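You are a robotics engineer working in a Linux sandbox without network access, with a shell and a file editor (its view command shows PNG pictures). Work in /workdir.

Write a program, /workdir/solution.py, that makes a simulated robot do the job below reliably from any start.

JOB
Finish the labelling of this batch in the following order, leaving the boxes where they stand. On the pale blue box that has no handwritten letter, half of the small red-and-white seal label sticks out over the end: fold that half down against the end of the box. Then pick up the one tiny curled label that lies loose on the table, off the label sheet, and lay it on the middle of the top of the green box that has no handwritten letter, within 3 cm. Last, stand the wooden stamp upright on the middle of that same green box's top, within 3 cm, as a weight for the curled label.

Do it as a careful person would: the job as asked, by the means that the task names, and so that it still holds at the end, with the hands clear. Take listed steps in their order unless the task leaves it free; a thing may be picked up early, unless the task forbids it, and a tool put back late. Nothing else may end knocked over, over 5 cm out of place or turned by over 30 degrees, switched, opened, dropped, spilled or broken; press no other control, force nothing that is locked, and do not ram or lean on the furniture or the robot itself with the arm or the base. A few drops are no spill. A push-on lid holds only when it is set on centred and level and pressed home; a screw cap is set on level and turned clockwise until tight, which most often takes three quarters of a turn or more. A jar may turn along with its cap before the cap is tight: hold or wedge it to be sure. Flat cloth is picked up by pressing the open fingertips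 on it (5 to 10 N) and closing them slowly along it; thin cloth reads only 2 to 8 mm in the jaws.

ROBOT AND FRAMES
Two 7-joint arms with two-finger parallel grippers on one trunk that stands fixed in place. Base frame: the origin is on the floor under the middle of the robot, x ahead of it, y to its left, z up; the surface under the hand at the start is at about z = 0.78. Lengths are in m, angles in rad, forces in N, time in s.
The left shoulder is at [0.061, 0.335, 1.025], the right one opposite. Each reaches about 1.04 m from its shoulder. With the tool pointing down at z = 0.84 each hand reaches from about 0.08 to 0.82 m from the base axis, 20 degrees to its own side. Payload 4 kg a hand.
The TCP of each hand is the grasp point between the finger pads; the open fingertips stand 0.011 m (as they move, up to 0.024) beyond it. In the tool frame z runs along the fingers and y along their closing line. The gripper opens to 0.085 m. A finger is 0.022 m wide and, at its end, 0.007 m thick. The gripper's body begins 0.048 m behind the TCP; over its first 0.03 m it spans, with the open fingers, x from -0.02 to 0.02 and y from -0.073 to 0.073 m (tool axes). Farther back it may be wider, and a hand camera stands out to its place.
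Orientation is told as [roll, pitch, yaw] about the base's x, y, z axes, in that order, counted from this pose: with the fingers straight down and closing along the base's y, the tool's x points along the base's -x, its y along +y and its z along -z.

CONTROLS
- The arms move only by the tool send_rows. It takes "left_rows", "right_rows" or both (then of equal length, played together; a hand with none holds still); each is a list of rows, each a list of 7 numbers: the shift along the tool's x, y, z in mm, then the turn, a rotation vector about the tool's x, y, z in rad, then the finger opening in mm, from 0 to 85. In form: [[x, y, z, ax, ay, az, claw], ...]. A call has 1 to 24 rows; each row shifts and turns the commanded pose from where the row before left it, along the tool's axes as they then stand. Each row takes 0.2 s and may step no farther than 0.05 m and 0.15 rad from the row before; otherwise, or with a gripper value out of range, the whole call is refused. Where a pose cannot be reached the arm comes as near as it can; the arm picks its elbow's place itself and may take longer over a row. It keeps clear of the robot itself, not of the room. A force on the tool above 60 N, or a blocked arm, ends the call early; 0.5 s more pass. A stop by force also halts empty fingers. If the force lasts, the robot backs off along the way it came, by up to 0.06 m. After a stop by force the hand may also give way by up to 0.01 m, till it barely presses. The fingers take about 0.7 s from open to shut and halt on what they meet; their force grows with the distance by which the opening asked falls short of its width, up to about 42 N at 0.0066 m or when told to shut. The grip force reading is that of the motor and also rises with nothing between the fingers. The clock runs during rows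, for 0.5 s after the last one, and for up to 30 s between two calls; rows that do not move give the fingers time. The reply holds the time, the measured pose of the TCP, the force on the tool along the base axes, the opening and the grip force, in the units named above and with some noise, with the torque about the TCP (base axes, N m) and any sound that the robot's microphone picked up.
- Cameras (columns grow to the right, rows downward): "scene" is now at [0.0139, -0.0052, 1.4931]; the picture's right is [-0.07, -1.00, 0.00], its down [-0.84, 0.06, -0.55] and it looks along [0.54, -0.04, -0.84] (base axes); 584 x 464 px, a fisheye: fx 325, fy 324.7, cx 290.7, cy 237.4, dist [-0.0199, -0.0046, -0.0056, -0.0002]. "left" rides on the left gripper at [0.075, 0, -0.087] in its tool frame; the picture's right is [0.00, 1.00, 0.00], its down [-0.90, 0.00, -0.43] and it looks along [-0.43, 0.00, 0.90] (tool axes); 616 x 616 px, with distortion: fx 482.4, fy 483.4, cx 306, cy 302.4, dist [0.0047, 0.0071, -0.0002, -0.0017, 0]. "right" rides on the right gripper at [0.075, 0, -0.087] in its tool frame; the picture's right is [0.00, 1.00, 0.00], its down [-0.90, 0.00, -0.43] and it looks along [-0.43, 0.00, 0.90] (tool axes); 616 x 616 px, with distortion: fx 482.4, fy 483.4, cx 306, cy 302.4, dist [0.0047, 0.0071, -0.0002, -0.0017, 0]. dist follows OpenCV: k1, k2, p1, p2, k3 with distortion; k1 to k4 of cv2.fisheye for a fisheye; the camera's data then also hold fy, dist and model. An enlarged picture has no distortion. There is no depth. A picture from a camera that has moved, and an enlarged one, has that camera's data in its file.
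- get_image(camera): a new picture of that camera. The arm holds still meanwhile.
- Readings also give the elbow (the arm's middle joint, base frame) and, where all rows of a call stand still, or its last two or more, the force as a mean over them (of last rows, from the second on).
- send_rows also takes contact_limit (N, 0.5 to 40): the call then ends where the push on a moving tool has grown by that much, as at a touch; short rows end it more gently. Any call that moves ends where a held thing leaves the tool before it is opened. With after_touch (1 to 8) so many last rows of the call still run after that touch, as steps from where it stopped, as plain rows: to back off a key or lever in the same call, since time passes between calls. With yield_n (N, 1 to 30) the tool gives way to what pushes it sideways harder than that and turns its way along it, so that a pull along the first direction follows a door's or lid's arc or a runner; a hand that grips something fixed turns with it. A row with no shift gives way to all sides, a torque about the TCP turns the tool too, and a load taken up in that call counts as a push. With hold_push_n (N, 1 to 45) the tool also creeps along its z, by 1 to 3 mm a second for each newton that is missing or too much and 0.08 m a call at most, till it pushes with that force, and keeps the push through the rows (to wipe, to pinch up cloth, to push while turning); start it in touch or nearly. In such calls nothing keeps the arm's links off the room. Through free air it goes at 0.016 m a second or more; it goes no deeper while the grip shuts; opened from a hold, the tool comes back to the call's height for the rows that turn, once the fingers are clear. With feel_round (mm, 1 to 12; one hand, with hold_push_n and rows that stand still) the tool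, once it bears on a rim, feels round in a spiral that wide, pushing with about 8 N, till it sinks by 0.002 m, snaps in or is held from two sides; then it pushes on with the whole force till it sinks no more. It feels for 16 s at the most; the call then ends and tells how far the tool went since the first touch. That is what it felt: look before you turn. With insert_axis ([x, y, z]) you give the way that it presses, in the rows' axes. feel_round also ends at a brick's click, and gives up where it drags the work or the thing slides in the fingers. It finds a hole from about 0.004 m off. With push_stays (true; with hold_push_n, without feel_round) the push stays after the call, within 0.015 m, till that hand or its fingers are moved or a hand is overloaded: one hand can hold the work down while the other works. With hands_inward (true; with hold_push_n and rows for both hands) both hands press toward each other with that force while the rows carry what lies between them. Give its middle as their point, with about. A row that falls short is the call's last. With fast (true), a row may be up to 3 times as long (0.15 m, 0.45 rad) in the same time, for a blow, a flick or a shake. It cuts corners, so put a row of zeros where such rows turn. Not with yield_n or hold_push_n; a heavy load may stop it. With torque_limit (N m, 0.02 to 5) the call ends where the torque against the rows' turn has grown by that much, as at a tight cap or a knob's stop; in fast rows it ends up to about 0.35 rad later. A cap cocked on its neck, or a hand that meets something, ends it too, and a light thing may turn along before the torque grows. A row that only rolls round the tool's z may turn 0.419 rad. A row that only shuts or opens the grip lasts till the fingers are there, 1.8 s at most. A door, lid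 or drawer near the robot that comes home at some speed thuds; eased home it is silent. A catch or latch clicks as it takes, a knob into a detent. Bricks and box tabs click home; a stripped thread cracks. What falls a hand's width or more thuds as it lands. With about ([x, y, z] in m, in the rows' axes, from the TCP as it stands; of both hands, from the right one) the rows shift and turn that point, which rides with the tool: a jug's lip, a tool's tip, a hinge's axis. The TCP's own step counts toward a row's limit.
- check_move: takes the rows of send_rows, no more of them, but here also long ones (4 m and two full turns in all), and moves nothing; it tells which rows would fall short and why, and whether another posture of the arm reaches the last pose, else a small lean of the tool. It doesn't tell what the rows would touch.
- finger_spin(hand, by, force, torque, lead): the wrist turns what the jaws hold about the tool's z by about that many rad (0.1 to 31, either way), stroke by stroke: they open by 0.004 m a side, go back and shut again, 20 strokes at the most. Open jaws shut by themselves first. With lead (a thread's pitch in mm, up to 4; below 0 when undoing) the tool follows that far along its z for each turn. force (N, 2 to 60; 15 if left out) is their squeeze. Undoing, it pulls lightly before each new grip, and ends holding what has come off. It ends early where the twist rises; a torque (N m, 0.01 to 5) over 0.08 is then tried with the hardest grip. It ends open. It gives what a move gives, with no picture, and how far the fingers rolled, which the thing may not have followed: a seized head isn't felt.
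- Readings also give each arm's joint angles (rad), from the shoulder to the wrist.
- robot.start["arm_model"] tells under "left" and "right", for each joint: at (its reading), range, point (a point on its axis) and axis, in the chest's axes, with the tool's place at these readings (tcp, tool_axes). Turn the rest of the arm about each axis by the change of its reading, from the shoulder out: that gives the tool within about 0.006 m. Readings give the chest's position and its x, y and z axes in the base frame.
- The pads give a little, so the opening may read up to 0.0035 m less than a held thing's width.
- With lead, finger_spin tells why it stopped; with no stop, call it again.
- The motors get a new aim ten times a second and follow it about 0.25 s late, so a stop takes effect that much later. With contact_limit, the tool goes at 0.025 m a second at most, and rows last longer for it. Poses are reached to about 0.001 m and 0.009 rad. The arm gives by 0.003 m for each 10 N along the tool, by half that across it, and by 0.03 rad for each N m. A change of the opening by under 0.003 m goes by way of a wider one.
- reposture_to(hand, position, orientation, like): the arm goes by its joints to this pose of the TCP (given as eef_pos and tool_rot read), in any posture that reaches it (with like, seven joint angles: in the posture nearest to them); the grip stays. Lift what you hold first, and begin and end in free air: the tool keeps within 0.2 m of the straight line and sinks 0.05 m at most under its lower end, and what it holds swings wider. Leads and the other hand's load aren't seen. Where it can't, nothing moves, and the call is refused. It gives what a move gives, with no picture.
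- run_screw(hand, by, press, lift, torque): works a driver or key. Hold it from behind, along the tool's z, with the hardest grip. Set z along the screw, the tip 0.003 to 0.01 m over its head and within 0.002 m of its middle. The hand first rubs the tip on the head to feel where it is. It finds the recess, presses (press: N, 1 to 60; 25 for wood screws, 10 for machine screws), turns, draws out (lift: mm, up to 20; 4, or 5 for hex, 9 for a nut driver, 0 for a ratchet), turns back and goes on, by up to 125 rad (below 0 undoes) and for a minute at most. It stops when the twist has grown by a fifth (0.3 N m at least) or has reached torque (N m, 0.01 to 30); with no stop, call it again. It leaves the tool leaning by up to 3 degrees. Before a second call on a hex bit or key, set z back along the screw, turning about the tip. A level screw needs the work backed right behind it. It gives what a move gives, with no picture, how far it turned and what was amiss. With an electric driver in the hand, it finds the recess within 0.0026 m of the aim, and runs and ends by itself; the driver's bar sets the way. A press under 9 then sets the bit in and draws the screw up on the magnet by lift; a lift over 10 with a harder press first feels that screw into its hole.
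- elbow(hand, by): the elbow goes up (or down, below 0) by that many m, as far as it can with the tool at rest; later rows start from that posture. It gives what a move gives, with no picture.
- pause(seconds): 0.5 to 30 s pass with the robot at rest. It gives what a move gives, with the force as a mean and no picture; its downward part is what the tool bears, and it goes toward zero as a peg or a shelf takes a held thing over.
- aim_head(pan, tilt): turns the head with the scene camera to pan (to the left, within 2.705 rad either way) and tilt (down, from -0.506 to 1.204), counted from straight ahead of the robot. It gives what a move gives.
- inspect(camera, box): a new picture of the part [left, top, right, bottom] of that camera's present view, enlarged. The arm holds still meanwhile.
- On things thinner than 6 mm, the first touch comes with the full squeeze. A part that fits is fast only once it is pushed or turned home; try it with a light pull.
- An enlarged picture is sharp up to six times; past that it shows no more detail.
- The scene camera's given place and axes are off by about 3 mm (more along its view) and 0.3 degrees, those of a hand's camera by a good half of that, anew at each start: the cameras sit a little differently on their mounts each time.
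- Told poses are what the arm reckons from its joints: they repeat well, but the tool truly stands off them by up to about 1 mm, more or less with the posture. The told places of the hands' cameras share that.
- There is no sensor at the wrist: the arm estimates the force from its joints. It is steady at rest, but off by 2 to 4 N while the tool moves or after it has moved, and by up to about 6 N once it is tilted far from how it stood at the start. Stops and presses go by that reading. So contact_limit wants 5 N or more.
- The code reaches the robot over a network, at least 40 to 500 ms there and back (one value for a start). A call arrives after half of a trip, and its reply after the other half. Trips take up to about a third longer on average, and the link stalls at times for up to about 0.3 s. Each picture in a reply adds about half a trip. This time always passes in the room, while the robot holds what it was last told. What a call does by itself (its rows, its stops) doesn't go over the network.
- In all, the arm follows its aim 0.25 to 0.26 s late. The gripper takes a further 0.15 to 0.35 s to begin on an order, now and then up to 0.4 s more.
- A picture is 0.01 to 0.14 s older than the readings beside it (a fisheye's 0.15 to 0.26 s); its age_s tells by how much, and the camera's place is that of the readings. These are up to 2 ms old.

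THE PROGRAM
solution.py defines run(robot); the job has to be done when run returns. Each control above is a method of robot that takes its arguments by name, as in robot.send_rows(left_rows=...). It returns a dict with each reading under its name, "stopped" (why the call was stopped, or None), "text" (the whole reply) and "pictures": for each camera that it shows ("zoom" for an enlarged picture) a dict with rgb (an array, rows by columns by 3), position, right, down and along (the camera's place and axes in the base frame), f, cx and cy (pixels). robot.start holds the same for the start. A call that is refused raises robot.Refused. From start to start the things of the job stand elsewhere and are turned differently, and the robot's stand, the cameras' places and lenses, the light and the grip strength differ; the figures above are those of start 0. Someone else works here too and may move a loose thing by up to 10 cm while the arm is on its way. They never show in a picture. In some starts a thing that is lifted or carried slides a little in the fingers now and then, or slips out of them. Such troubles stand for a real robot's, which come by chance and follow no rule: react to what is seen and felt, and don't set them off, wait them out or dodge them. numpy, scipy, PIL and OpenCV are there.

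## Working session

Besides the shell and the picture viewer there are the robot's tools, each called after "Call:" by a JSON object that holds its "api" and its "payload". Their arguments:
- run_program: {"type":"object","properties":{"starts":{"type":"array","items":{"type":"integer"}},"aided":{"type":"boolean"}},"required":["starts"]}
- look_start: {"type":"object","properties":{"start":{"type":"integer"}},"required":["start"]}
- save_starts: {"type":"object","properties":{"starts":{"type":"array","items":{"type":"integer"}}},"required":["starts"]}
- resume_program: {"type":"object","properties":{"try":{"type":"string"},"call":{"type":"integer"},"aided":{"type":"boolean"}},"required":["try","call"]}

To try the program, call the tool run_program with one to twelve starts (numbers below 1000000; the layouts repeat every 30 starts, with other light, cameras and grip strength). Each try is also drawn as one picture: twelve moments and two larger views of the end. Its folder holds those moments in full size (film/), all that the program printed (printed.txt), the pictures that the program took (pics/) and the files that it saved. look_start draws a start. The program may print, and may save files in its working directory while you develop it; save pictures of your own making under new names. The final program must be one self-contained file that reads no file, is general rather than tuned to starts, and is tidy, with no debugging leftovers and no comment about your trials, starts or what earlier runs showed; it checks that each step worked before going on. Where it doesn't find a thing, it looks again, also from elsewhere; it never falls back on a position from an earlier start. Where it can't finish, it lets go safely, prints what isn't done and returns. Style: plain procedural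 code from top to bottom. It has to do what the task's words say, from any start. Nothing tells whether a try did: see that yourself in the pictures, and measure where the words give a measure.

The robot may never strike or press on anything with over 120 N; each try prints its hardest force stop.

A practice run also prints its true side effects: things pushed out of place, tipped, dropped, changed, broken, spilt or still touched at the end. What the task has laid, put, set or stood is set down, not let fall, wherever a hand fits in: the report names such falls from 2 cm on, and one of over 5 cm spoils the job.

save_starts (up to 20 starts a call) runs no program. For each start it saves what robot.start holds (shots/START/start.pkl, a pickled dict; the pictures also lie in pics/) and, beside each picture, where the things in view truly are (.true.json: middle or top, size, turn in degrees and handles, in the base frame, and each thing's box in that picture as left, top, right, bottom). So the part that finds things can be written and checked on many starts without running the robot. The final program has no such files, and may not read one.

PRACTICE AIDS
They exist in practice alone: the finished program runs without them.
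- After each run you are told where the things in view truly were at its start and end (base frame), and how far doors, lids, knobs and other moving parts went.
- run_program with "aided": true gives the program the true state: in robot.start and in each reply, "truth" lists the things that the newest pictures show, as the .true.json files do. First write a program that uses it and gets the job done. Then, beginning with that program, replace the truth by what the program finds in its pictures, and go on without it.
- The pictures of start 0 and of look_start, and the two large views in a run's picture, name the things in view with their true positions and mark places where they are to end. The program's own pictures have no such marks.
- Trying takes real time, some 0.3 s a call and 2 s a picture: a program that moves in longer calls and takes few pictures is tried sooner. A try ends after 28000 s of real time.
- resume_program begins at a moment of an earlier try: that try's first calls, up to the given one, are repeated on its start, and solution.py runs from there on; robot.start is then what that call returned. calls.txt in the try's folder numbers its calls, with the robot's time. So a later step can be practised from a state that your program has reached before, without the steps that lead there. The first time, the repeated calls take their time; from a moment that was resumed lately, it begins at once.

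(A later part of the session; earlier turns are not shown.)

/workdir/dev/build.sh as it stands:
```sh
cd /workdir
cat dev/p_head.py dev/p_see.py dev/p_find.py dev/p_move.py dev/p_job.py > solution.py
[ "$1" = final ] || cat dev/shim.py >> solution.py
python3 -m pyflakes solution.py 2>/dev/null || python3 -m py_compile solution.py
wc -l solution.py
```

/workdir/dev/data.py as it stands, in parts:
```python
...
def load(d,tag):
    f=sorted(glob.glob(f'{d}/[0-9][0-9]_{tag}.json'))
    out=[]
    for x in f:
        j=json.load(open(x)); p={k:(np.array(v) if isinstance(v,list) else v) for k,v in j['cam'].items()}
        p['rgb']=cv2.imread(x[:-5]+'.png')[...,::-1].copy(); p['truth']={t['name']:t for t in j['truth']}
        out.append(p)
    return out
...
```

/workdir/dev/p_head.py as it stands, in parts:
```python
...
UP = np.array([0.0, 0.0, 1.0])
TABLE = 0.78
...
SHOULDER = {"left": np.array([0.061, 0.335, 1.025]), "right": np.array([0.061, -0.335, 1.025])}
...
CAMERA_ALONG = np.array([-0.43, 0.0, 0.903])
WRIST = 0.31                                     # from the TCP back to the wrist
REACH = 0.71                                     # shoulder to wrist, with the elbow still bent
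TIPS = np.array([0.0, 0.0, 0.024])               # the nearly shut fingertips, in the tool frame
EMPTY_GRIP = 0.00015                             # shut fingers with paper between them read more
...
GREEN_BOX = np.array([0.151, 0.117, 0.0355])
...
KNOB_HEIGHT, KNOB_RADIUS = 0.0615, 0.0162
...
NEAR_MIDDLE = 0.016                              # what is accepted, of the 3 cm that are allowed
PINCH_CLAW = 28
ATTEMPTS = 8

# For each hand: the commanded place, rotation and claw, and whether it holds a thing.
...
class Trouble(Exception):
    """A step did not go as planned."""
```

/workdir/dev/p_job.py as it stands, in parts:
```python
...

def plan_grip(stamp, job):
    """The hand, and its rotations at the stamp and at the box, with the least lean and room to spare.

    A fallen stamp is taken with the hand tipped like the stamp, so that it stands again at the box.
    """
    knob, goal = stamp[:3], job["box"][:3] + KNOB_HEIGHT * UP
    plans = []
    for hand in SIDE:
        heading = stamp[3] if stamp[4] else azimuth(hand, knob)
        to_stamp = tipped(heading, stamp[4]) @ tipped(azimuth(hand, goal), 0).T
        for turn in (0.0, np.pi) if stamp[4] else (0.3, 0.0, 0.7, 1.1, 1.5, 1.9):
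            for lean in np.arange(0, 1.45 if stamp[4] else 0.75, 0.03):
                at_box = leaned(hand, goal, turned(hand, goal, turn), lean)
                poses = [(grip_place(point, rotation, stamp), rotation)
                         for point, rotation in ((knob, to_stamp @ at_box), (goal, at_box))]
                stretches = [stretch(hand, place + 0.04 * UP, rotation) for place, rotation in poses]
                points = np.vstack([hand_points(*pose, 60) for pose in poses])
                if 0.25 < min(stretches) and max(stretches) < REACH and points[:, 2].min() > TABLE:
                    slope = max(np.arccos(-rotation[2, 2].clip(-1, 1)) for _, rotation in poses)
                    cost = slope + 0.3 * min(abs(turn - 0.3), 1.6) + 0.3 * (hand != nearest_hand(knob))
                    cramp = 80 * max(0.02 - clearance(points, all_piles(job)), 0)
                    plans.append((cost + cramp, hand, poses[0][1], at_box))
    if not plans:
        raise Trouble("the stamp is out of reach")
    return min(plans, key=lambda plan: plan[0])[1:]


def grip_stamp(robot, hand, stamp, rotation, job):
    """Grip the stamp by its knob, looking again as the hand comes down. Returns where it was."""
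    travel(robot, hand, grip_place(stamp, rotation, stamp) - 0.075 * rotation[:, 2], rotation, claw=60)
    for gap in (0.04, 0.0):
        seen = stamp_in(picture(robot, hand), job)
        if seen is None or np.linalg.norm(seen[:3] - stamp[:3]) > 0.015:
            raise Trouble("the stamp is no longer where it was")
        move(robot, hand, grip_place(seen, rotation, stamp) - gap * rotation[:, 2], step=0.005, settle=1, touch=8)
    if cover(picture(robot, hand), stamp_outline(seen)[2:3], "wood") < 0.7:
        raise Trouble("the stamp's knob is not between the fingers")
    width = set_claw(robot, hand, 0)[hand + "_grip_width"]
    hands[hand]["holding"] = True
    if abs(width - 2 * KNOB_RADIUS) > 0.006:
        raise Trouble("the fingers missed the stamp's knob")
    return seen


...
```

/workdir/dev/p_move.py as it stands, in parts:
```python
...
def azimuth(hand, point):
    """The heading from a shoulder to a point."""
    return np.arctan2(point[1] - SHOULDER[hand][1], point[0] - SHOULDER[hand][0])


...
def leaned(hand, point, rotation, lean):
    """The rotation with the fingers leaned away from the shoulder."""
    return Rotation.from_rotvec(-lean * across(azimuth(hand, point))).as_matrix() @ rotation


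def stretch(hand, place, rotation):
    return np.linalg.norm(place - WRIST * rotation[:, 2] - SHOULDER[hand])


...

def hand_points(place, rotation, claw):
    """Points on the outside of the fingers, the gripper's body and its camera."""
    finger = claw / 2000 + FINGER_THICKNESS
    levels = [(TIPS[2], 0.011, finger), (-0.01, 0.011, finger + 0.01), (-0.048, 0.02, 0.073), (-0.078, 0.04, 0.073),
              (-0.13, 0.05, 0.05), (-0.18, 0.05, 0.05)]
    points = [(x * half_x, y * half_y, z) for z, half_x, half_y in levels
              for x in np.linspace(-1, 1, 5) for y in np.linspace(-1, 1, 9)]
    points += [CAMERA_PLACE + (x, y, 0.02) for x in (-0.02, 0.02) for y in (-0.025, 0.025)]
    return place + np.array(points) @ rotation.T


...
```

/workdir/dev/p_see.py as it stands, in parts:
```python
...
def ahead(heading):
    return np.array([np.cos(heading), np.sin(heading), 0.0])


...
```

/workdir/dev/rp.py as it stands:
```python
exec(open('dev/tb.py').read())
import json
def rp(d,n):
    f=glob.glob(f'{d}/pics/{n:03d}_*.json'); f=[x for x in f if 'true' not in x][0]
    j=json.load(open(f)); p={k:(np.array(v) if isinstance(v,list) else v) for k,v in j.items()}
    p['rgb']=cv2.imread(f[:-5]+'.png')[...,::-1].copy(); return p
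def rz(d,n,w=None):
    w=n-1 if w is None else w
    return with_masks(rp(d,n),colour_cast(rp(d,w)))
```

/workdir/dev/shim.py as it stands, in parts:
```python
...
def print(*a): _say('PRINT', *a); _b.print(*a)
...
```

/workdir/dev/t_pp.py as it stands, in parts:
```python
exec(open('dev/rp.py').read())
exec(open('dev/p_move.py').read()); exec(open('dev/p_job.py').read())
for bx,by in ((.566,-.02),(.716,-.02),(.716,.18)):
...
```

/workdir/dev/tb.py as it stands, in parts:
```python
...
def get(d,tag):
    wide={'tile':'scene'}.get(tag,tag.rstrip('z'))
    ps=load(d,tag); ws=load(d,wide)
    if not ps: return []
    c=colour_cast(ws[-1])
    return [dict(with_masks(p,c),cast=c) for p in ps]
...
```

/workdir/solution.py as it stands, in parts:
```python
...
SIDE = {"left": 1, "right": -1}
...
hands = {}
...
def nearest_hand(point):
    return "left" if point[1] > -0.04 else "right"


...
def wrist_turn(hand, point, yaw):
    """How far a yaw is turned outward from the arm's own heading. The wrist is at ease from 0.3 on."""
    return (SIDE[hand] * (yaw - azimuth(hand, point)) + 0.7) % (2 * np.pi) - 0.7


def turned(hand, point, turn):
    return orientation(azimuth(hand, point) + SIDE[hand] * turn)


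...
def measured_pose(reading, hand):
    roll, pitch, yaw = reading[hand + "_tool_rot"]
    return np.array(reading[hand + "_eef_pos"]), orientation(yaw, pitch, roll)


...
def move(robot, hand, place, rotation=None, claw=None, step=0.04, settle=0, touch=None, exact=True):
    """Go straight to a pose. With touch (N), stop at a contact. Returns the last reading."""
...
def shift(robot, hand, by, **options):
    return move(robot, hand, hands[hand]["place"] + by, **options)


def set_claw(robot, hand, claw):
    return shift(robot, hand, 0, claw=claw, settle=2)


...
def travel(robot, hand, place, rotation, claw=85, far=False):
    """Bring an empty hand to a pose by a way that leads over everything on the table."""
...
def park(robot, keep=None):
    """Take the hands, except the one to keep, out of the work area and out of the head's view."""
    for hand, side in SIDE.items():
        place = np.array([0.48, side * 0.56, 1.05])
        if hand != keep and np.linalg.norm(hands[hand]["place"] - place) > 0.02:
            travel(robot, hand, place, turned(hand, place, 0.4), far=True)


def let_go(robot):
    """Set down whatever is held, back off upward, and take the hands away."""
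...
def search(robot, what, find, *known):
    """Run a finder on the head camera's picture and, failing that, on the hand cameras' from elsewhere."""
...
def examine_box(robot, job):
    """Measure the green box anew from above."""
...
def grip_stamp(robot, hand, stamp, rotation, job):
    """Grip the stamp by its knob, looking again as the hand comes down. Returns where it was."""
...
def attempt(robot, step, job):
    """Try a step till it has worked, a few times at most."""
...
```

View /workdir/v/a.png

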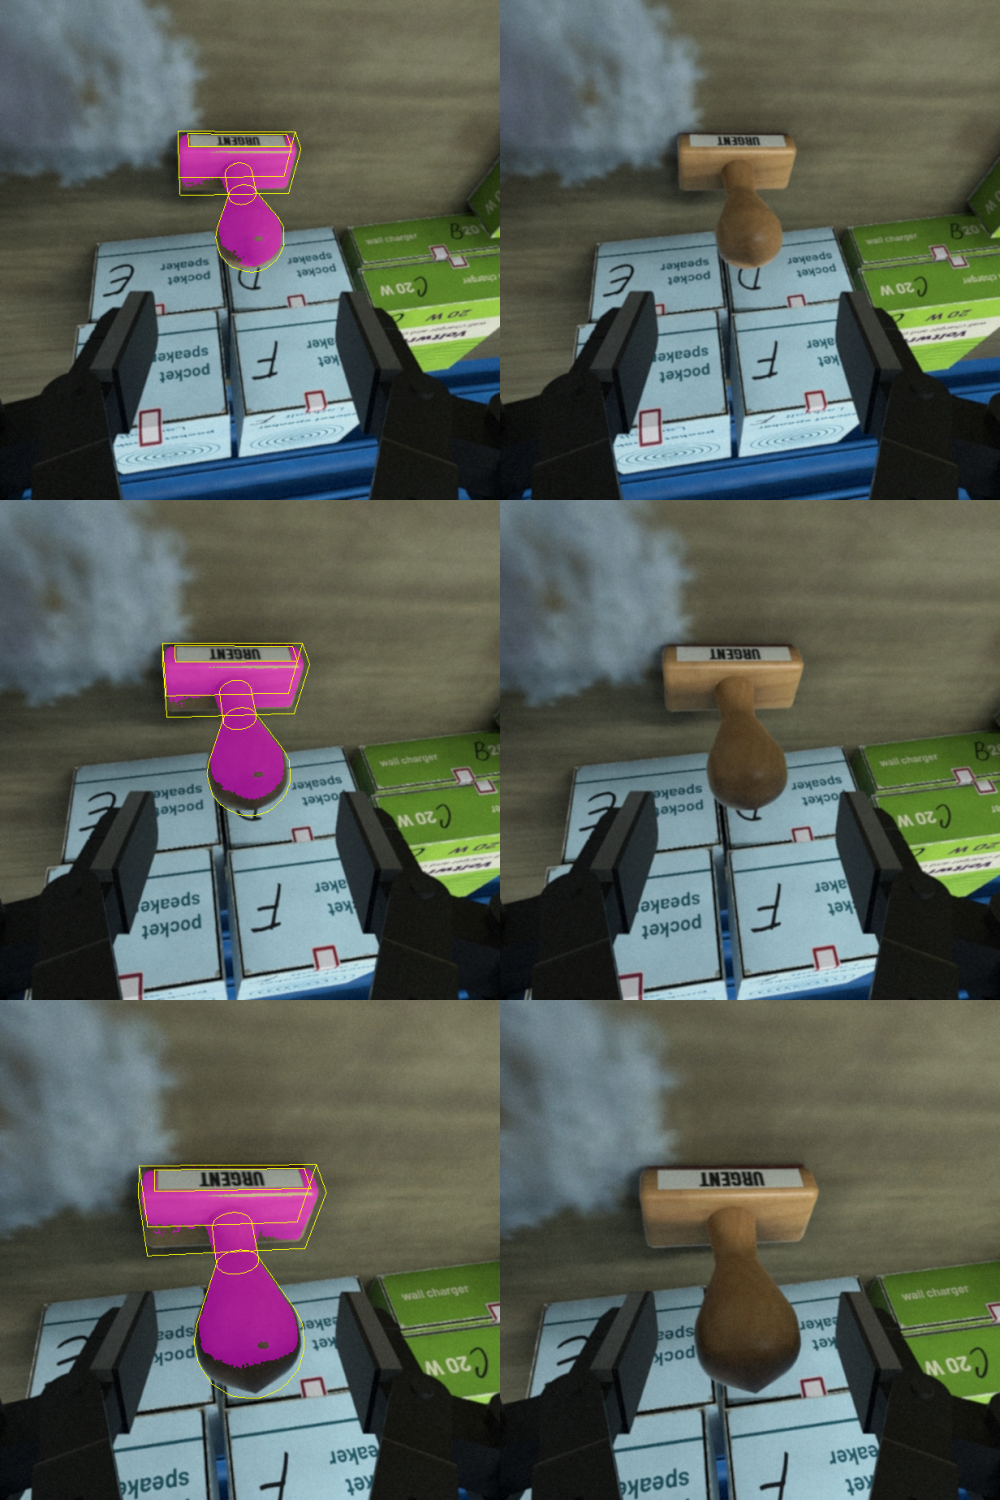

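```bash
cd /workdir && python3 - <<'E'
import pickle,numpy as np
np.set_printoptions(suppress=True,precision=3)
s=pickle.load(open('shots/0/start.pkl','rb'))
m=s['arm_model']['left']
js=m['joints'] if isinstance(m,dict) and 'joints' in m else m
P=np.array([j['point'] for j in js]); print(P, [j['range'] for j in js]); 
print([np.linalg.norm(P[i]-P[j]) for i,j in ((1,3),(3,5))], np.linalg.norm(np.array(m['tcp'])-P[5]))
E
python3 - <<'E'
import os; os.chdir('/workdir')
def sub(f,a,b,new):
    s=open(f).read(); i=s.index(a); j=s.index(b,i) if b else len(s)
    open(f,'w').write(s[:i]+new+s[j:])
def rep(f,a,b):
    s=open(f).read(); assert s.count(a)==1,(f,a,s.count(a)); open(f,'w').write(s.replace(a,b))
rep('dev/p_head.py','''WRIST = 0.31                                     # from the TCP back to the wrist
REACH = 0.71                                     # shoulder to wrist, with the elbow still bent
''','''UPPER_ARM, FOREARM, WRIST = 0.42, 0.314, 0.31    # shoulder to elbow, on to the wrist, on to the TCP
REACH = 0.71                                     # shoulder to wrist, with the elbow still bent
WRIST_BEND = 1.8                                 # the most that is asked of the wrist
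''')
sub('dev/p_move.py','def stretch','def hand_points','''def wrist_of(hand, place, rotation):
    """The way from the shoulder to the wrist."""
    return place - WRIST * rotation[:, 2] - SHOULDER[hand]


def within_reach(hand, place, rotation):
    """Whether a pose neither stretches the elbow nor bends the wrist too far."""
    wrist = wrist_of(hand, place, rotation)
    length = np.linalg.norm(wrist)
    cosines = [wrist @ rotation[:, 2] / length, (length ** 2 + FOREARM ** 2 - UPPER_ARM ** 2) / (2 * length * FOREARM)]
    to_fingers, to_forearm = np.arccos(np.clip(cosines, -1, 1))
    return length < REACH and to_fingers - to_forearm < WRIST_BEND


def reaching(hand, point, rotation, offset):
    """The pose that has a point at this offset in the tool frame, leaned no more than the reach needs."""
    for lean in np.arange(0, 0.9, 0.01):
        tilted = leaned(hand, point, rotation, lean)
        if within_reach(hand, point - tilted @ offset, tilted):
            return point - tilted @ offset, tilted
    raise Trouble("a place is out of reach")


def raised(hand, place, rotation, height):
    """The place, lifted to at least this height and drawn toward the shoulder till it is within reach."""
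    place = np.array([place[0], place[1], max(place[2], height)])
    outward = ahead(azimuth(hand, place - WRIST * rotation[:, 2]))
    places = [place - way * outward for way in np.arange(0, 0.3, 0.002)]
    return next((nearer for nearer in places if within_reach(hand, nearer, rotation)), place)


''')
rep('dev/p_job.py','''                stretches = [stretch(hand, place + 0.04 * UP, rotation) for place, rotation in poses]
                points = np.vstack([hand_points(*pose, 60) for pose in poses])
                if 0.25 < min(stretches) and max(stretches) < REACH and points[:, 2].min() > TABLE:
''','''                points = np.vstack([hand_points(*pose, 60) for pose in poses])
                if points[:, 2].min() > TABLE and all(at_ease(hand, *pose) for pose in poses):
''')
rep('dev/p_job.py','''def plan_grip''','''def at_ease(hand, place, rotation):
    """Whether the arm can come down to a pose along its fingers, and lift from it."""
    reached = all(within_reach(hand, place + way, rotation) for way in (0.04 * UP, -APPROACH * rotation[:, 2]))
    return reached and np.linalg.norm(wrist_of(hand, place, rotation)) > 0.27


def plan_grip''')
rep('dev/p_job.py','- 0.075 * rotation[:, 2], rotation, claw=60)','- APPROACH * rotation[:, 2], rotation, claw=60)')
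rep('dev/p_job.py','"wood") < 0.7:','"wood") < 0.5:')
rep('dev/p_head.py','PINCH_CLAW = 28\n','PINCH_CLAW = 28\nAPPROACH = 0.075                                 # the straight way in to the knob\n')
E
cd /workdir; grep -n "stretch(" dev/p_*.py
cat > /tmp/a.py <<'E'
exec(open('dev/rp.py').read())
exec(open('dev/p_move.py').read()); exec(open('dev/p_job.py').read())
job={'piles':[(np.array([.86,-.0,.851]),1.6,GREEN_BOX)],'box':np.array([.716,.08,.8155,1.6])}
for xy in ((.35,-.1),(.46,-.3),(.556,-.26),(.55,0),(.6,.1),(.7,-.1)):
  for side in (1,2):
    out=[]
    for h in np.arange(0,6.2,np.pi/4):
        try:
            hand,a,b=plan_grip(np.array([*xy,TABLE+KNOB_RADIUS,h,side]),job)
            out.append(f"{hand[0]} {np.arccos(-a[2,2]):.2f}/{np.arccos(-b[2,2]):.2f}{'u' if b[2,0]>0 else 'd'}")
        except Trouble as t: out.append('--')
    print(xy,side,out)
import json
for s in range(30):
    j=json.load(open(glob.glob(f'/workdir/shots/{s}/pics/*scene.true.json')[0]))
    it=j if isinstance(j,list) else j.get('things',j)
    st=[t['centre'] for t in it if t['name']=='rubber stamp']; b=[t['top'] for t in it if t['name'].startswith('face of the half')]
    if not st or not b: continue
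    job={'piles':[],'box':np.array([*b[0],1.6])}
    hand,a,bb=plan_grip(np.array([*st[0][:2],TABLE+KNOB_HEIGHT,1,0]),job)
    print(s,st[0][:2],b[0][:2],hand[0],round(np.arccos(-a[2,2]),2),end=' | ')
E
python3 /tmp/a.py
```

```text
(0.35, -0.1) 1 ['r 0.85/0.72d', 'r 0.64/0.93d', 'r 0.85/0.72d', 'r 0.85/0.72d', 'r 0.52/1.05d', 'l 0.85/0.72d', 'r 0.85/0.72d', 'r 0.85/0.72d']
(0.35, -0.1) 2 ['r 0.86/1.02d', 'l 0.95/0.93d', 'r 0.95/0.93d', 'r 0.95/0.93d', 'l 0.95/0.93d', 'l 0.95/0.93d', 'r 0.95/0.93d', 'r 0.95/0.93d']
(0.46, -0.3) 1 ['r 0.64/0.93d', 'r 0.64/0.93d', 'r 0.85/0.72d', 'r 0.85/0.72d', 'r 0.43/1.14d', 'r 0.64/0.93d', 'r 0.85/0.72d', 'r 0.85/0.72d']
(0.46, -0.3) 2 ['r 0.62/1.26d', 'r 0.62/1.26d', 'r 0.95/0.93d', 'r 0.95/0.93d', 'l 0.95/0.93d', 'r 1.10/0.78d', 'r 0.95/0.93d', 'r 0.92/0.96d']
(0.556, -0.26) 1 ['r 0.46/1.11d', 'r 0.55/1.02d', 'r 0.85/0.72d', 'r 0.85/0.72d', 'r 0.64/0.93d', 'r 0.85/0.72d', 'r 0.85/0.72d', 'r 0.64/0.93d']
(0.556, -0.26) 2 ['r 0.44/1.44u', 'r 0.53/1.35u', 'r 0.95/0.93d', 'r 0.95/0.93d', 'l 0.95/0.93d', 'r 0.95/0.93d', 'r 0.95/0.93d', 'r 0.62/1.26d']
(0.55, 0) 1 ['l 0.28/1.29d', 'l 0.64/0.93d', 'l 0.85/0.72d', 'l 0.85/0.72d', 'l 0.85/0.72d', 'l 0.85/0.72d', 'r 0.85/0.72d', 'r 0.64/0.93d']
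(0.55, 0) 2 ['--', 'l 0.62/1.26d', 'l 0.95/0.93d', 'l 0.95/0.93d', 'l 0.95/0.93d', 'l 0.95/0.93d', 'r 0.95/0.93d', 'r 0.62/1.26d']
(0.6, 0.1) 1 ['l 0.28/1.29d', 'l 0.58/0.99d', 'l 0.64/0.93d', 'l 0.85/0.72d', 'l 0.85/0.72d', 'l 0.85/0.72d', 'l 0.55/1.02d', 'l 0.13/1.44d']
(0.6, 0.1) 2 ['--', 'l 0.59/1.29d', 'l 0.95/0.93d', 'l 0.95/0.93d', 'l 0.95/0.93d', 'l 0.95/0.93d', 'l 0.56/1.32d', '--']
(0.7, -0.1) 1 ['--', '--', 'l 0.64/0.93d', 'r 0.64/0.93d', 'r 0.85/0.72d', 'r 0.85/0.72d', 'r 0.85/0.72d', '--']
(0.7, -0.1) 2 ['--', '--', 'l 0.62/1.26d', 'r 0.62/1.26d', 'r 0.95/0.93d', 'r 0.95/0.93d', 'r 0.95/0.93d', '--']
0 [0.428, -0.067] [0.716, 0.08] r 0.3 | 1 [0.377, 0.02] [0.566, 0.03] l 0.0 | 2 [0.732, -0.07] [0.716, 0.18] r 0.48 | 3 [0.502, 0.075] [0.616, 0.08] l 0.0 | 4 [0.522, -0.383] [0.716, 0.03] r 0.24 | 5 [0.501, -0.324] [0.716, -0.02] r 0.15 | 6 [0.462, -0.06] [0.716, -0.02] r 0.15 | 7 [0.335, -0.109] [0.566, -0.02] r nan | 8 [0.596, -0.236] [0.666, -0.02] r 0.06 | 9 [0.429, -0.193] [0.716, 0.13] l 0.06 | 10 [0.757, -0.223] [0.716, 0.03] r 0.24 | 11 [0.428, -0.078] [0.716, 0.13] l 0.06 | 12 [0.474, -0.236] [0.616, 0.03] r 0.0 | 13 [0.478, -0.292] [0.716, 0.08] r 0.3 | 14 [0.49, 0.091] [0.616, 0.08] l 0.0 | 15 [0.438, 0.026] [0.716, 0.08] l 0.09 | 16 [0.61, -0.116] [0.616, 0.03] r 0.0 | 17 [0.528, -0.227] [0.566, 0.03] r 0.0 | 18 [0.517, -0.154] [0.616, -0.02] r nan | 19 [0.406, 0.07] [0.616, 0.13] l 0.0 | 20 [0.532, 0.014] [0.566, 0.18] l 0.0 | 21 [0.647, -0.148] [0.716, 0.08] r 0.3 | 22 [0.435, 0.018] [0.616, 0.18] l 0.0 | 23 [0.495, -0.117] [0.666, 0.13] r 0.27 | 24 [0.372, 0.154] [0.566, 0.18] l 0.0 | 25 [0.728, -0.134] [0.716, 0.08] r 0.3 | 26 [0.358, -0.184] [0.616, 0.03] r 0.0 | 27 [0.569, -0.231] [0.716, 0.03] r 0.24 | 28 [0.766, -0.24] [0.716, 0.08] r 0.3 |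 29 [0.414, -0.189] [0.616, 0.03] r 0.0 | Traceback (most recent call last):
  File "<stdin>", line 6, in <module>
TypeError: string indices must be integers, not 'str'
/tmp/a.py:21: RuntimeWarning: invalid value encountered in arccos
  print(s,st[0][:2],b[0][:2],hand[0],round(np.arccos(-a[2,2]),2),end=' | ')
```

```bash
cd /workdir && cat > dev/tip.py <<'E'

def tip_over(robot, job, heading, to, short):
    stamp = search(robot, "the stamp", find_stamp, job)
    hand, at_stamp, at_box = plan_grip(stamp, job)
    park(robot, keep=hand)
    stamp = grip_stamp(robot, hand, stamp, at_stamp, job)
    shift(robot, hand, 0.06 * UP)
    spot = np.array([job['box'][0] - 0.17, -0.1 * SIDE[hand], hands[hand]['place'][2]])
    az = azimuth(hand, spot)
    want = (az - stamp[3] + (0 if short else np.pi / 2))
    cands = [Rotation.from_rotvec((want + k * np.pi) * UP).as_matrix() @ at_stamp for k in (0, 1)]
    r = min(cands, key=lambda r: abs(wrist_turn(hand, spot, np.arctan2(-r[1, 0], -r[0, 0])) - 1.7))
    travel(robot, hand, spot, r, claw=0)
    r = leaned(hand, spot, r, 1.0 if short else 0.75)
    move(robot, hand, hands[hand]['place'], r, exact=False)
    shift(robot, hand, -0.08 * UP, step=.004, touch=5, exact=False)
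    shift(robot, hand, 0.002 * UP, exact=False)
    shift(robot, hand, 0, claw=85, settle=4, exact=False); hands[hand]['holding'] = False
    let_go(robot)
    stamp = search(robot, "the stamp", find_stamp, job); print('LIES', stamp)
    if not stamp[4]: return
    hand = nearest_hand(stamp)
    t = wrist_turn(hand, stamp, stamp[3]); d = SIDE[hand] * (heading - stamp[3])
    t0, t1 = min([(a, a + b) for a in (t, t + np.pi, t - np.pi) for b in (d % (2 * np.pi), d % (2 * np.pi) - 2 * np.pi)], key=lambda p: max(abs(p[0] - 2.5), abs(p[1] - 2.5)))
    grip_stamp(robot, hand, stamp, turned(hand, stamp, t0), job)
    z = hands[hand]['place'][2]
    shift(robot, hand, 0.06 * UP)
    for f in (.33, .66, 1): move(robot, hand, np.array([*(stamp[:2] * (1 - f) + f * to), z + .06]), turned(hand, stamp, t0 + f * (t1 - t0)), exact=False)
    shift(robot, hand, -0.07 * UP, step=.004, touch=5, exact=False)
    set_claw(robot, hand, 60); hands[hand]['holding'] = False
    let_go(robot)

def _run(robot):
    for hand in SIDE:
        place, rotation = measured_pose(robot.start, hand)
        hands[hand] = {"place": place, "rotation": rotation, "claw": 85, "holding": False}
    rng = np.random.default_rng(int(robot.start['pictures']['scene']['rgb'].sum()))
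    robot.aim_head(pan=0.0, tilt=0.85)
    job = {"piles": [], "label": np.array([0, 0, 0, 0., 1.5])}
    examine_box(robot, job)
    h = rng.uniform(-1.5, 1.5); to = job['box'][:2] + [-rng.uniform(.135, .17), rng.uniform(-.2, .05)]; short = rng.random() < .4; print('TIP', h, to, short)
    try: tip_over(robot, job, h, to, short)
    except Trouble as t: print('H', t); let_go(robot)
    print('RESULT', attempt(robot, stand_stamp, job))
    let_go(robot)
E
sh dev/build.sh && cat dev/tip.py >> solution.py
```

```text
1096 solution.py
```

Call:
{"api": "run_program", "payload": {"starts": [5,0,2,13,9,21]}}

```text
start 5: the program ran to its end; ended at 194 s after 93 calls; force stops 0; side effects: none; picture: runs/032_start5/film.png
truly, at the start (base frame, m): seal end of the loosely sealed speaker box middle [0.807, -0.321, 0.907], turned to 22.0 degrees (shut 0.0, open 90.0); curled stray label middle [0.738, 0.078, 0.78], turned 115.0 degrees; face of the half-sealed charger box top [0.716, -0.02, 0.816], turned 2.0 degrees; rubber stamp middle [0.501, -0.324, 0.819], turned -90.0 degrees; half-sealed charger box middle [0.716, -0.02, 0.798], turned 2.0 degrees; curled stray label end middle [0.744, 0.081, 0.784], turned to -64.0 degrees (shut 0.0, open 90.0); flap of the half-sealed charger box middle [0.719, -0.094, 0.797], turned to 0.0 degrees (shut 0.0, open 70.0); seal label middle [0.721, -0.096, 0.785], turned 2.0 degrees; seal label middle [0.798, -0.108, 0.82], turned -83.0 degrees; flap of the sealed charger box marked c middle [0.802, -0.122, 0.832], turned to 0.0 degrees (shut 0.0, open 70.0); seal end of the sealed charger box marked b middle [0.801, -0.119, 0.816], turned to 90.3 degrees (shut 0.0, open 90.0); seal label middle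 [0.796, -0.119, 0.811], turned 97.0 degrees; label sheet middle [0.806, 0.125, 0.78], turned -83.0 degrees; flap of the sealed charger box marked b middle [0.798, -0.119, 0.799], turned to 0.0 degrees (shut 0.0, open 70.0); seal label middle [0.807, -0.232, 0.899], turned 94.0 degrees; seal end of the sealed speaker box marked f middle [0.811, -0.232, 0.903], turned to 90.0 degrees (shut 0.0, open 90.0)
truly, at the end (base frame, m): curled stray label middle [0.738, 0.078, 0.78], turned 115.0 degrees; face of the half-sealed charger box top [0.716, -0.02, 0.816], turned 2.0 degrees; rubber stamp middle [0.715, -0.017, 0.855], turned 26.0 degrees; flap of the loosely sealed speaker box middle [0.807, -0.322, 0.874], turned to -0.0 degrees (shut 0.0, open 70.0)
truly, parts that move: seal end of the loosely sealed speaker box turns from 0 (shut) to 90 (open) degrees: 22 at the start, 22 to 22 on the way, 22 at the end; curled stray label end turns from 0 (shut) to 90 (open) degrees: -64 at the start, -64 to -64 on the way, -64 at the end; flap of the half-sealed charger box turns from 0 (shut) to 70 (open) degrees: 0 at the start, 0 to 0 on the way, 0 at the end; flap of the sealed charger box marked c turns from 0 (shut) to 70 (open) degrees: 0 at the start, 0 to 0 on the way, 0 at the end; seal end of the sealed charger box marked b turns from 0 (shut) to 90 (open) degrees: 90.3 at the start, 90.3 to 90.3 on the way, 90.3 at the end; flap of the sealed charger box marked b turns from 0 (shut) to 70 (open) degrees: 0 at the start, 0 to 0 on the way, 0 at the end; seal end of the sealed speaker box marked f turns from 0 (shut) to 90 (open) degrees: 90 at the start, 90 to 90 on the way, 90 at the end; flap of the loosely sealed speaker box turns from 0 (shut) to 70 (open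) degrees: -0 at the start, -0 to -0 on the way, -0 at the end
TIP 1.4145853525824763 [ 0.5584 -0.198 ] True
LIES [0.5118 0.0703 0.7962 3.8918 4.    ]
RESULT True

start 0: the program ran to its end; ended at 174 s after 92 calls; force stops 0; side effects: none; picture: runs/032_start0/film.png
truly, at the start (base frame, m): curled stray label middle [0.738, 0.179, 0.78], turned 115.0 degrees; face of the half-sealed charger box top [0.716, 0.08, 0.816], turned 2.0 degrees; rubber stamp middle [0.428, -0.067, 0.819], turned -90.0 degrees; half-sealed charger box middle [0.716, 0.08, 0.798], turned 2.0 degrees; flap of the loosely sealed speaker box middle [0.807, -0.222, 0.874], turned to -0.0 degrees (shut 0.0, open 70.0); flap of the sealed speaker box marked f middle [0.808, -0.131, 0.874], turned to -0.0 degrees (shut 0.0, open 70.0); flap of the half-sealed charger box middle [0.719, 0.006, 0.797], turned to 0.0 degrees (shut 0.0, open 70.0)
truly, at the end (base frame, m): curled stray label middle [0.738, 0.179, 0.78], turned 115.0 degrees; face of the half-sealed charger box top [0.716, 0.08, 0.816], turned 2.0 degrees; rubber stamp middle [0.718, 0.083, 0.855], turned 123.0 degrees
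truly, parts that move: flap of the loosely sealed speaker box turns from 0 (shut) to 70 (open) degrees: -0 at the start, -0 to -0 on the way, -0 at the end; flap of the sealed speaker box marked f turns from 0 (shut) to 70 (open) degrees: -0 at the start, -0 to -0 on the way, -0 at the end; flap of the half-sealed charger box turns from 0 (shut) to 70 (open) degrees: 0 at the start, 0 to 0 on the way, 0 at the end; flap of the sealed charger box marked c turns from 0 (shut) to 70 (open) degrees: 0 at the start, 0 to 0 on the way, 0 at the end; curled stray label end turns from 0 (shut) to 90 (open) degrees: -64 at the start, -64 to -64 on the way, -64 at the end; seal end of the sealed charger box marked b turns from 0 (shut) to 90 (open) degrees: 90.3 at the start, 90.3 to 90.3 on the way, 90.3 at the end; flap of the sealed charger box marked b turns from 0 (shut) to 70 (open) degrees: 0 at the start, 0 to 0 on the way, 0 at the end; seal end of the sealed speaker box marked f turns from 0 (shut) to 90 (open) degrees: 90 at the start, 90 to 90 on the way, 90 at the end
TIP -0.9246710089351863 [ 0.5777 -0.0583] False
LIES [0.5695 0.115  0.7962 3.0906 1.    ]
RESULT True

start 2: the program ran to its end; ended at 124 s after 79 calls; force stops 0; side effects: none; picture: runs/032_start2/film.png
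truly, at the start (base frame, m): seal end of the loosely sealed speaker box middle [0.807, -0.121, 0.907], turned to 22.0 degrees (shut 0.0, open 90.0); curled stray label middle [0.738, 0.279, 0.78], turned 115.0 degrees; face of the half-sealed charger box top [0.716, 0.18, 0.816], turned 2.0 degrees; rubber stamp middle [0.732, -0.07, 0.819], turned -90.0 degrees; seal label middle [0.805, -0.121, 0.899], turned 95.0 degrees; flap of the loosely sealed speaker box middle [0.807, -0.122, 0.874], turned to -0.0 degrees (shut 0.0, open 70.0)
truly, at the end (base frame, m): curled stray label middle [0.738, 0.279, 0.78], turned 115.0 degrees; face of the half-sealed charger box top [0.716, 0.18, 0.816], turned 2.0 degrees; rubber stamp middle [0.718, 0.183, 0.855], turned -125.0 degrees
truly, parts that move: seal end of the loosely sealed speaker box turns from 0 (shut) to 90 (open) degrees: 22 at the start, 22 to 22 on the way, 22 at the end; flap of the loosely sealed speaker box turns from 0 (shut) to 70 (open) degrees: -0 at the start, -0 to -0 on the way, -0 at the end; flap of the half-sealed charger box turns from 0 (shut) to 70 (open) degrees: 0 at the start, 0 to 0 on the way, 0 at the end; flap of the sealed charger box marked c turns from 0 (shut) to 70 (open) degrees: 0 at the start, 0 to 0 on the way, 0 at the end; seal end of the sealed charger box marked b turns from 0 (shut) to 90 (open) degrees: 90.3 at the start, 90.3 to 90.3 on the way, 90.3 at the end; curled stray label end turns from 0 (shut) to 90 (open) degrees: -64 at the start, -64 to -64 on the way, -64 at the end; flap of the sealed charger box marked b turns from 0 (shut) to 70 (open) degrees: 0 at the start, 0 to 0 on the way, 0 at the end; seal end of the sealed speaker box marked f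 turns from 0 (shut) to 90 (open) degrees: 90 at the start, 90 to 90 on the way, 90 at the end
TIP -0.6667476842920561 [0.5507 0.1822] True
H stopped in row 1 (right hand): the held thing left the tool; the commanded pose is now the measured one
Trouble in stand_stamp: stopped in row 9 (left hand): the held thing left the tool; the commanded pose is now the measured one.
RESULT True

start 13: the program ran to its end; ended at 168 s after 92 calls; force stops 0; side effects: none; picture: runs/032_start13/film.png
truly, at the start (base frame, m): seal end of the loosely sealed speaker box middle [0.807, -0.221, 0.907], turned to 22.0 degrees (shut 0.0, open 90.0); curled stray label middle [0.738, 0.178, 0.78], turned 115.0 degrees; face of the half-sealed charger box top [0.716, 0.08, 0.816], turned 2.0 degrees; rubber stamp middle [0.478, -0.292, 0.819], turned -90.0 degrees; half-sealed charger box middle [0.716, 0.08, 0.798], turned 2.0 degrees; seal label middle [0.805, -0.221, 0.899], turned 95.0 degrees; flap of the half-sealed charger box middle [0.719, 0.006, 0.797], turned to 0.0 degrees (shut 0.0, open 70.0); flap of the loosely sealed speaker box middle [0.807, -0.222, 0.874], turned to -0.0 degrees (shut 0.0, open 70.0); seal label middle [0.721, 0.004, 0.785], turned 2.0 degrees; curled stray label end middle [0.744, 0.181, 0.784], turned to -64.0 degrees (shut 0.0, open 90.0); seal label middle [0.807, -0.132, 0.899], turned 94.0 degrees; seal end of the sealed speaker box marked f middle [0.811, -0.132, 0.903], turned to 90.0 degrees (shut 0.0, open 90.0); seal label middle [0.807, -0.219, 0.837], turned 96.0 degrees; flap of the sealed speaker box marked f middle [0.808, -0.131, 0.874], turned to -0.0 degrees (shut 0.0, open 70.0); flap of the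 sealed speaker box marked e middle [0.808, -0.216, 0.812], turned to 0.0 degrees (shut 0.0, open 70.0); seal label middle [0.798, -0.008, 0.82], turned -83.0 degrees
truly, at the end (base frame, m): curled stray label middle [0.738, 0.178, 0.78], turned 115.0 degrees; face of the half-sealed charger box top [0.716, 0.08, 0.816], turned 2.0 degrees; rubber stamp middle [0.72, 0.083, 0.855], turned 123.0 degrees
truly, parts that move: seal end of the loosely sealed speaker box turns from 0 (shut) to 90 (open) degrees: 22 at the start, 22 to 22 on the way, 22 at the end; flap of the half-sealed charger box turns from 0 (shut) to 70 (open) degrees: 0 at the start, 0 to 0 on the way, -0 at the end; flap of the loosely sealed speaker box turns from 0 (shut) to 70 (open) degrees: -0 at the start, -0 to -0 on the way, -0 at the end; curled stray label end turns from 0 (shut) to 90 (open) degrees: -64 at the start, -64 to -64 on the way, -64 at the end; seal end of the sealed speaker box marked f turns from 0 (shut) to 90 (open) degrees: 90 at the start, 90 to 90 on the way, 90 at the end; flap of the sealed speaker box marked f turns from 0 (shut) to 70 (open) degrees: -0 at the start, -0 to -0 on the way, -0 at the end; flap of the sealed speaker box marked e turns from 0 (shut) to 70 (open) degrees: 0 at the start, 0 to 0 on the way, 0 at the end; flap of the sealed charger box marked c turns from 0 (shut) to 70 (open) degrees: 0 at the start, 0 to 0 on the way, 0 at the end
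TIP -1.4414666804178395 [ 0.5457 -0.017 ] False
LIES [0.5254 0.0912 0.7962 3.8809 1.    ]
RESULT True

start 9: the program ran to its end; ended at 181 s after 104 calls; force stops 0; side effects: none; picture: runs/032_start9/film.png
truly, at the start (base frame, m): curled stray label middle [0.738, 0.228, 0.78], turned 115.0 degrees; face of the half-sealed charger box top [0.716, 0.13, 0.816], turned 2.0 degrees; rubber stamp middle [0.429, -0.193, 0.819], turned -90.0 degrees; seal label middle [0.805, -0.171, 0.899], turned 95.0 degrees; flap of the loosely sealed speaker box middle [0.807, -0.172, 0.874], turned to -0.0 degrees (shut 0.0, open 70.0); seal label middle [0.807, -0.082, 0.899], turned 94.0 degrees; seal label middle [0.807, -0.169, 0.837], turned 96.0 degrees; flap of the sealed speaker box marked f middle [0.808, -0.081, 0.874], turned to -0.0 degrees (shut 0.0, open 70.0); flap of the sealed speaker box marked e middle [0.808, -0.166, 0.812], turned to 0.0 degrees (shut 0.0, open 70.0); seal label middle [0.807, -0.079, 0.837], turned 97.0 degrees; rear flap of the half-sealed charger box middle [0.713, 0.204, 0.796], turned to 0.0 degrees (shut 0.0, open 70.0); half-sealed charger box middle [0.716, 0.13, 0.798], turned 2.0 degrees; flap of the sealed speaker box marked d middle [0.809, -0.08, 0.812], turned to 0.0 degrees (shut 0.0, open 70.0)
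truly, at the end (base frame, m): curled stray label middle [0.738, 0.228, 0.78], turned 115.0 degrees; face of the half-sealed charger box top [0.716, 0.13, 0.816], turned 2.0 degrees; rubber stamp middle [0.711, 0.133, 0.855], turned -107.0 degrees
truly, parts that move: flap of the loosely sealed speaker box turns from 0 (shut) to 70 (open) degrees: -0 at the start, -0 to -0 on the way, -0 at the end; flap of the sealed speaker box marked f turns from 0 (shut) to 70 (open) degrees: -0 at the start, -0 to -0 on the way, -0 at the end; flap of the sealed speaker box marked e turns from 0 (shut) to 70 (open) degrees: 0 at the start, 0 to 0 on the way, 0 at the end; rear flap of the half-sealed charger box turns from 0 (shut) to 70 (open) degrees: 0 at the start, 0 to 0 on the way, 0 at the end; flap of the sealed speaker box marked d turns from 0 (shut) to 70 (open) degrees: 0 at the start, 0 to 0 on the way, 0 at the end; flap of the half-sealed charger box turns from 0 (shut) to 70 (open) degrees: 0 at the start, 0 to 0 on the way, 0 at the end; flap of the sealed charger box marked c turns from 0 (shut) to 70 (open) degrees: 0 at the start, 0 to 0 on the way, 0 at the end; seal end of the sealed charger box marked b turns from 0 (shut) to 90 (open) degrees: 90.3 at the start, 90.3 to 90.3 on the way, 90.3 at the end
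TIP 0.5863502433765895 [ 0.5554 -0.0383] False
LIES [ 0.5357 -0.0878  0.7962  2.3324  3.    ]
Trouble in stand_stamp: the stamp does not stand on the middle of the box.
RESULT True

start 21: the program ran to its end; ended at 240 s after 117 calls; force stops 0; side effects: stamp tipped; picture: runs/032_start21/film.png
truly, at the start (base frame, m): seal end of the loosely sealed speaker box middle [0.807, -0.221, 0.907], turned to 22.0 degrees (shut 0.0, open 90.0); curled stray label middle [0.738, 0.178, 0.78], turned 115.0 degrees; face of the half-sealed charger box top [0.716, 0.08, 0.816], turned 2.0 degrees; rubber stamp middle [0.647, -0.148, 0.819], turned -90.0 degrees; half-sealed charger box middle [0.716, 0.08, 0.798], turned 2.0 degrees; flap of the half-sealed charger box middle [0.719, 0.006, 0.797], turned to 0.0 degrees (shut 0.0, open 70.0); curled stray label end middle [0.744, 0.181, 0.784], turned to -64.0 degrees (shut 0.0, open 90.0); seal label middle [0.805, -0.221, 0.899], turned 95.0 degrees; seal label middle [0.798, -0.008, 0.82], turned -83.0 degrees; flap of the sealed charger box marked c middle [0.802, -0.022, 0.832], turned to 0.0 degrees (shut 0.0, open 70.0)
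truly, at the end (base frame, m): curled stray label middle [0.738, 0.178, 0.78], turned 115.0 degrees; face of the half-sealed charger box top [0.716, 0.08, 0.816], turned 2.0 degrees; rubber stamp middle [0.531, -0.101, 0.802], turned -158.0 degrees
truly, parts that move: seal end of the loosely sealed speaker box turns from 0 (shut) to 90 (open) degrees: 22 at the start, 22 to 22 on the way, 22 at the end; flap of the half-sealed charger box turns from 0 (shut) to 70 (open) degrees: 0 at the start, 0 to 0 on the way, 0 at the end; curled stray label end turns from 0 (shut) to 90 (open) degrees: -64 at the start, -64 to -64 on the way, -64 at the end; flap of the sealed charger box marked c turns from 0 (shut) to 70 (open) degrees: 0 at the start, 0 to 0 on the way, 0 at the end; seal end of the sealed charger box marked b turns from 0 (shut) to 90 (open) degrees: 90.3 at the start, 90.3 to 90.3 on the way, 90.3 at the end; flap of the sealed charger box marked b turns from 0 (shut) to 70 (open) degrees: 0 at the start, 0 to 0 on the way, 0 at the end; seal end of the sealed speaker box marked f turns from 0 (shut) to 90 (open) degrees: 90 at the start, 90 to 90 on the way, 90 at the end; flap of the sealed speaker box marked f turns from 0 (shut) to 70 (open) degrees: -0 at the start, -0 to -0 on the way, -0 at the end
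TIP 0.433121226196995 [ 0.5496 -0.0931] True
LIES [0.5022 0.0767 0.7962 3.6945 4.    ]
Trouble in stand_stamp: the stamp is out of reach.
Trouble in stand_stamp: the stamp is out of reach.
Trouble in stand_stamp: the stamp is out of reach.
Trouble in stand_stamp: the stamp is out of reach.
Trouble in stand_stamp: the stamp is out of reach.
Trouble in stand_stamp: the stamp is out of reach.
Trouble in stand_stamp: the stamp is out of reach.
Trouble in stand_stamp: the stamp is out of reach.
RESULT False
```

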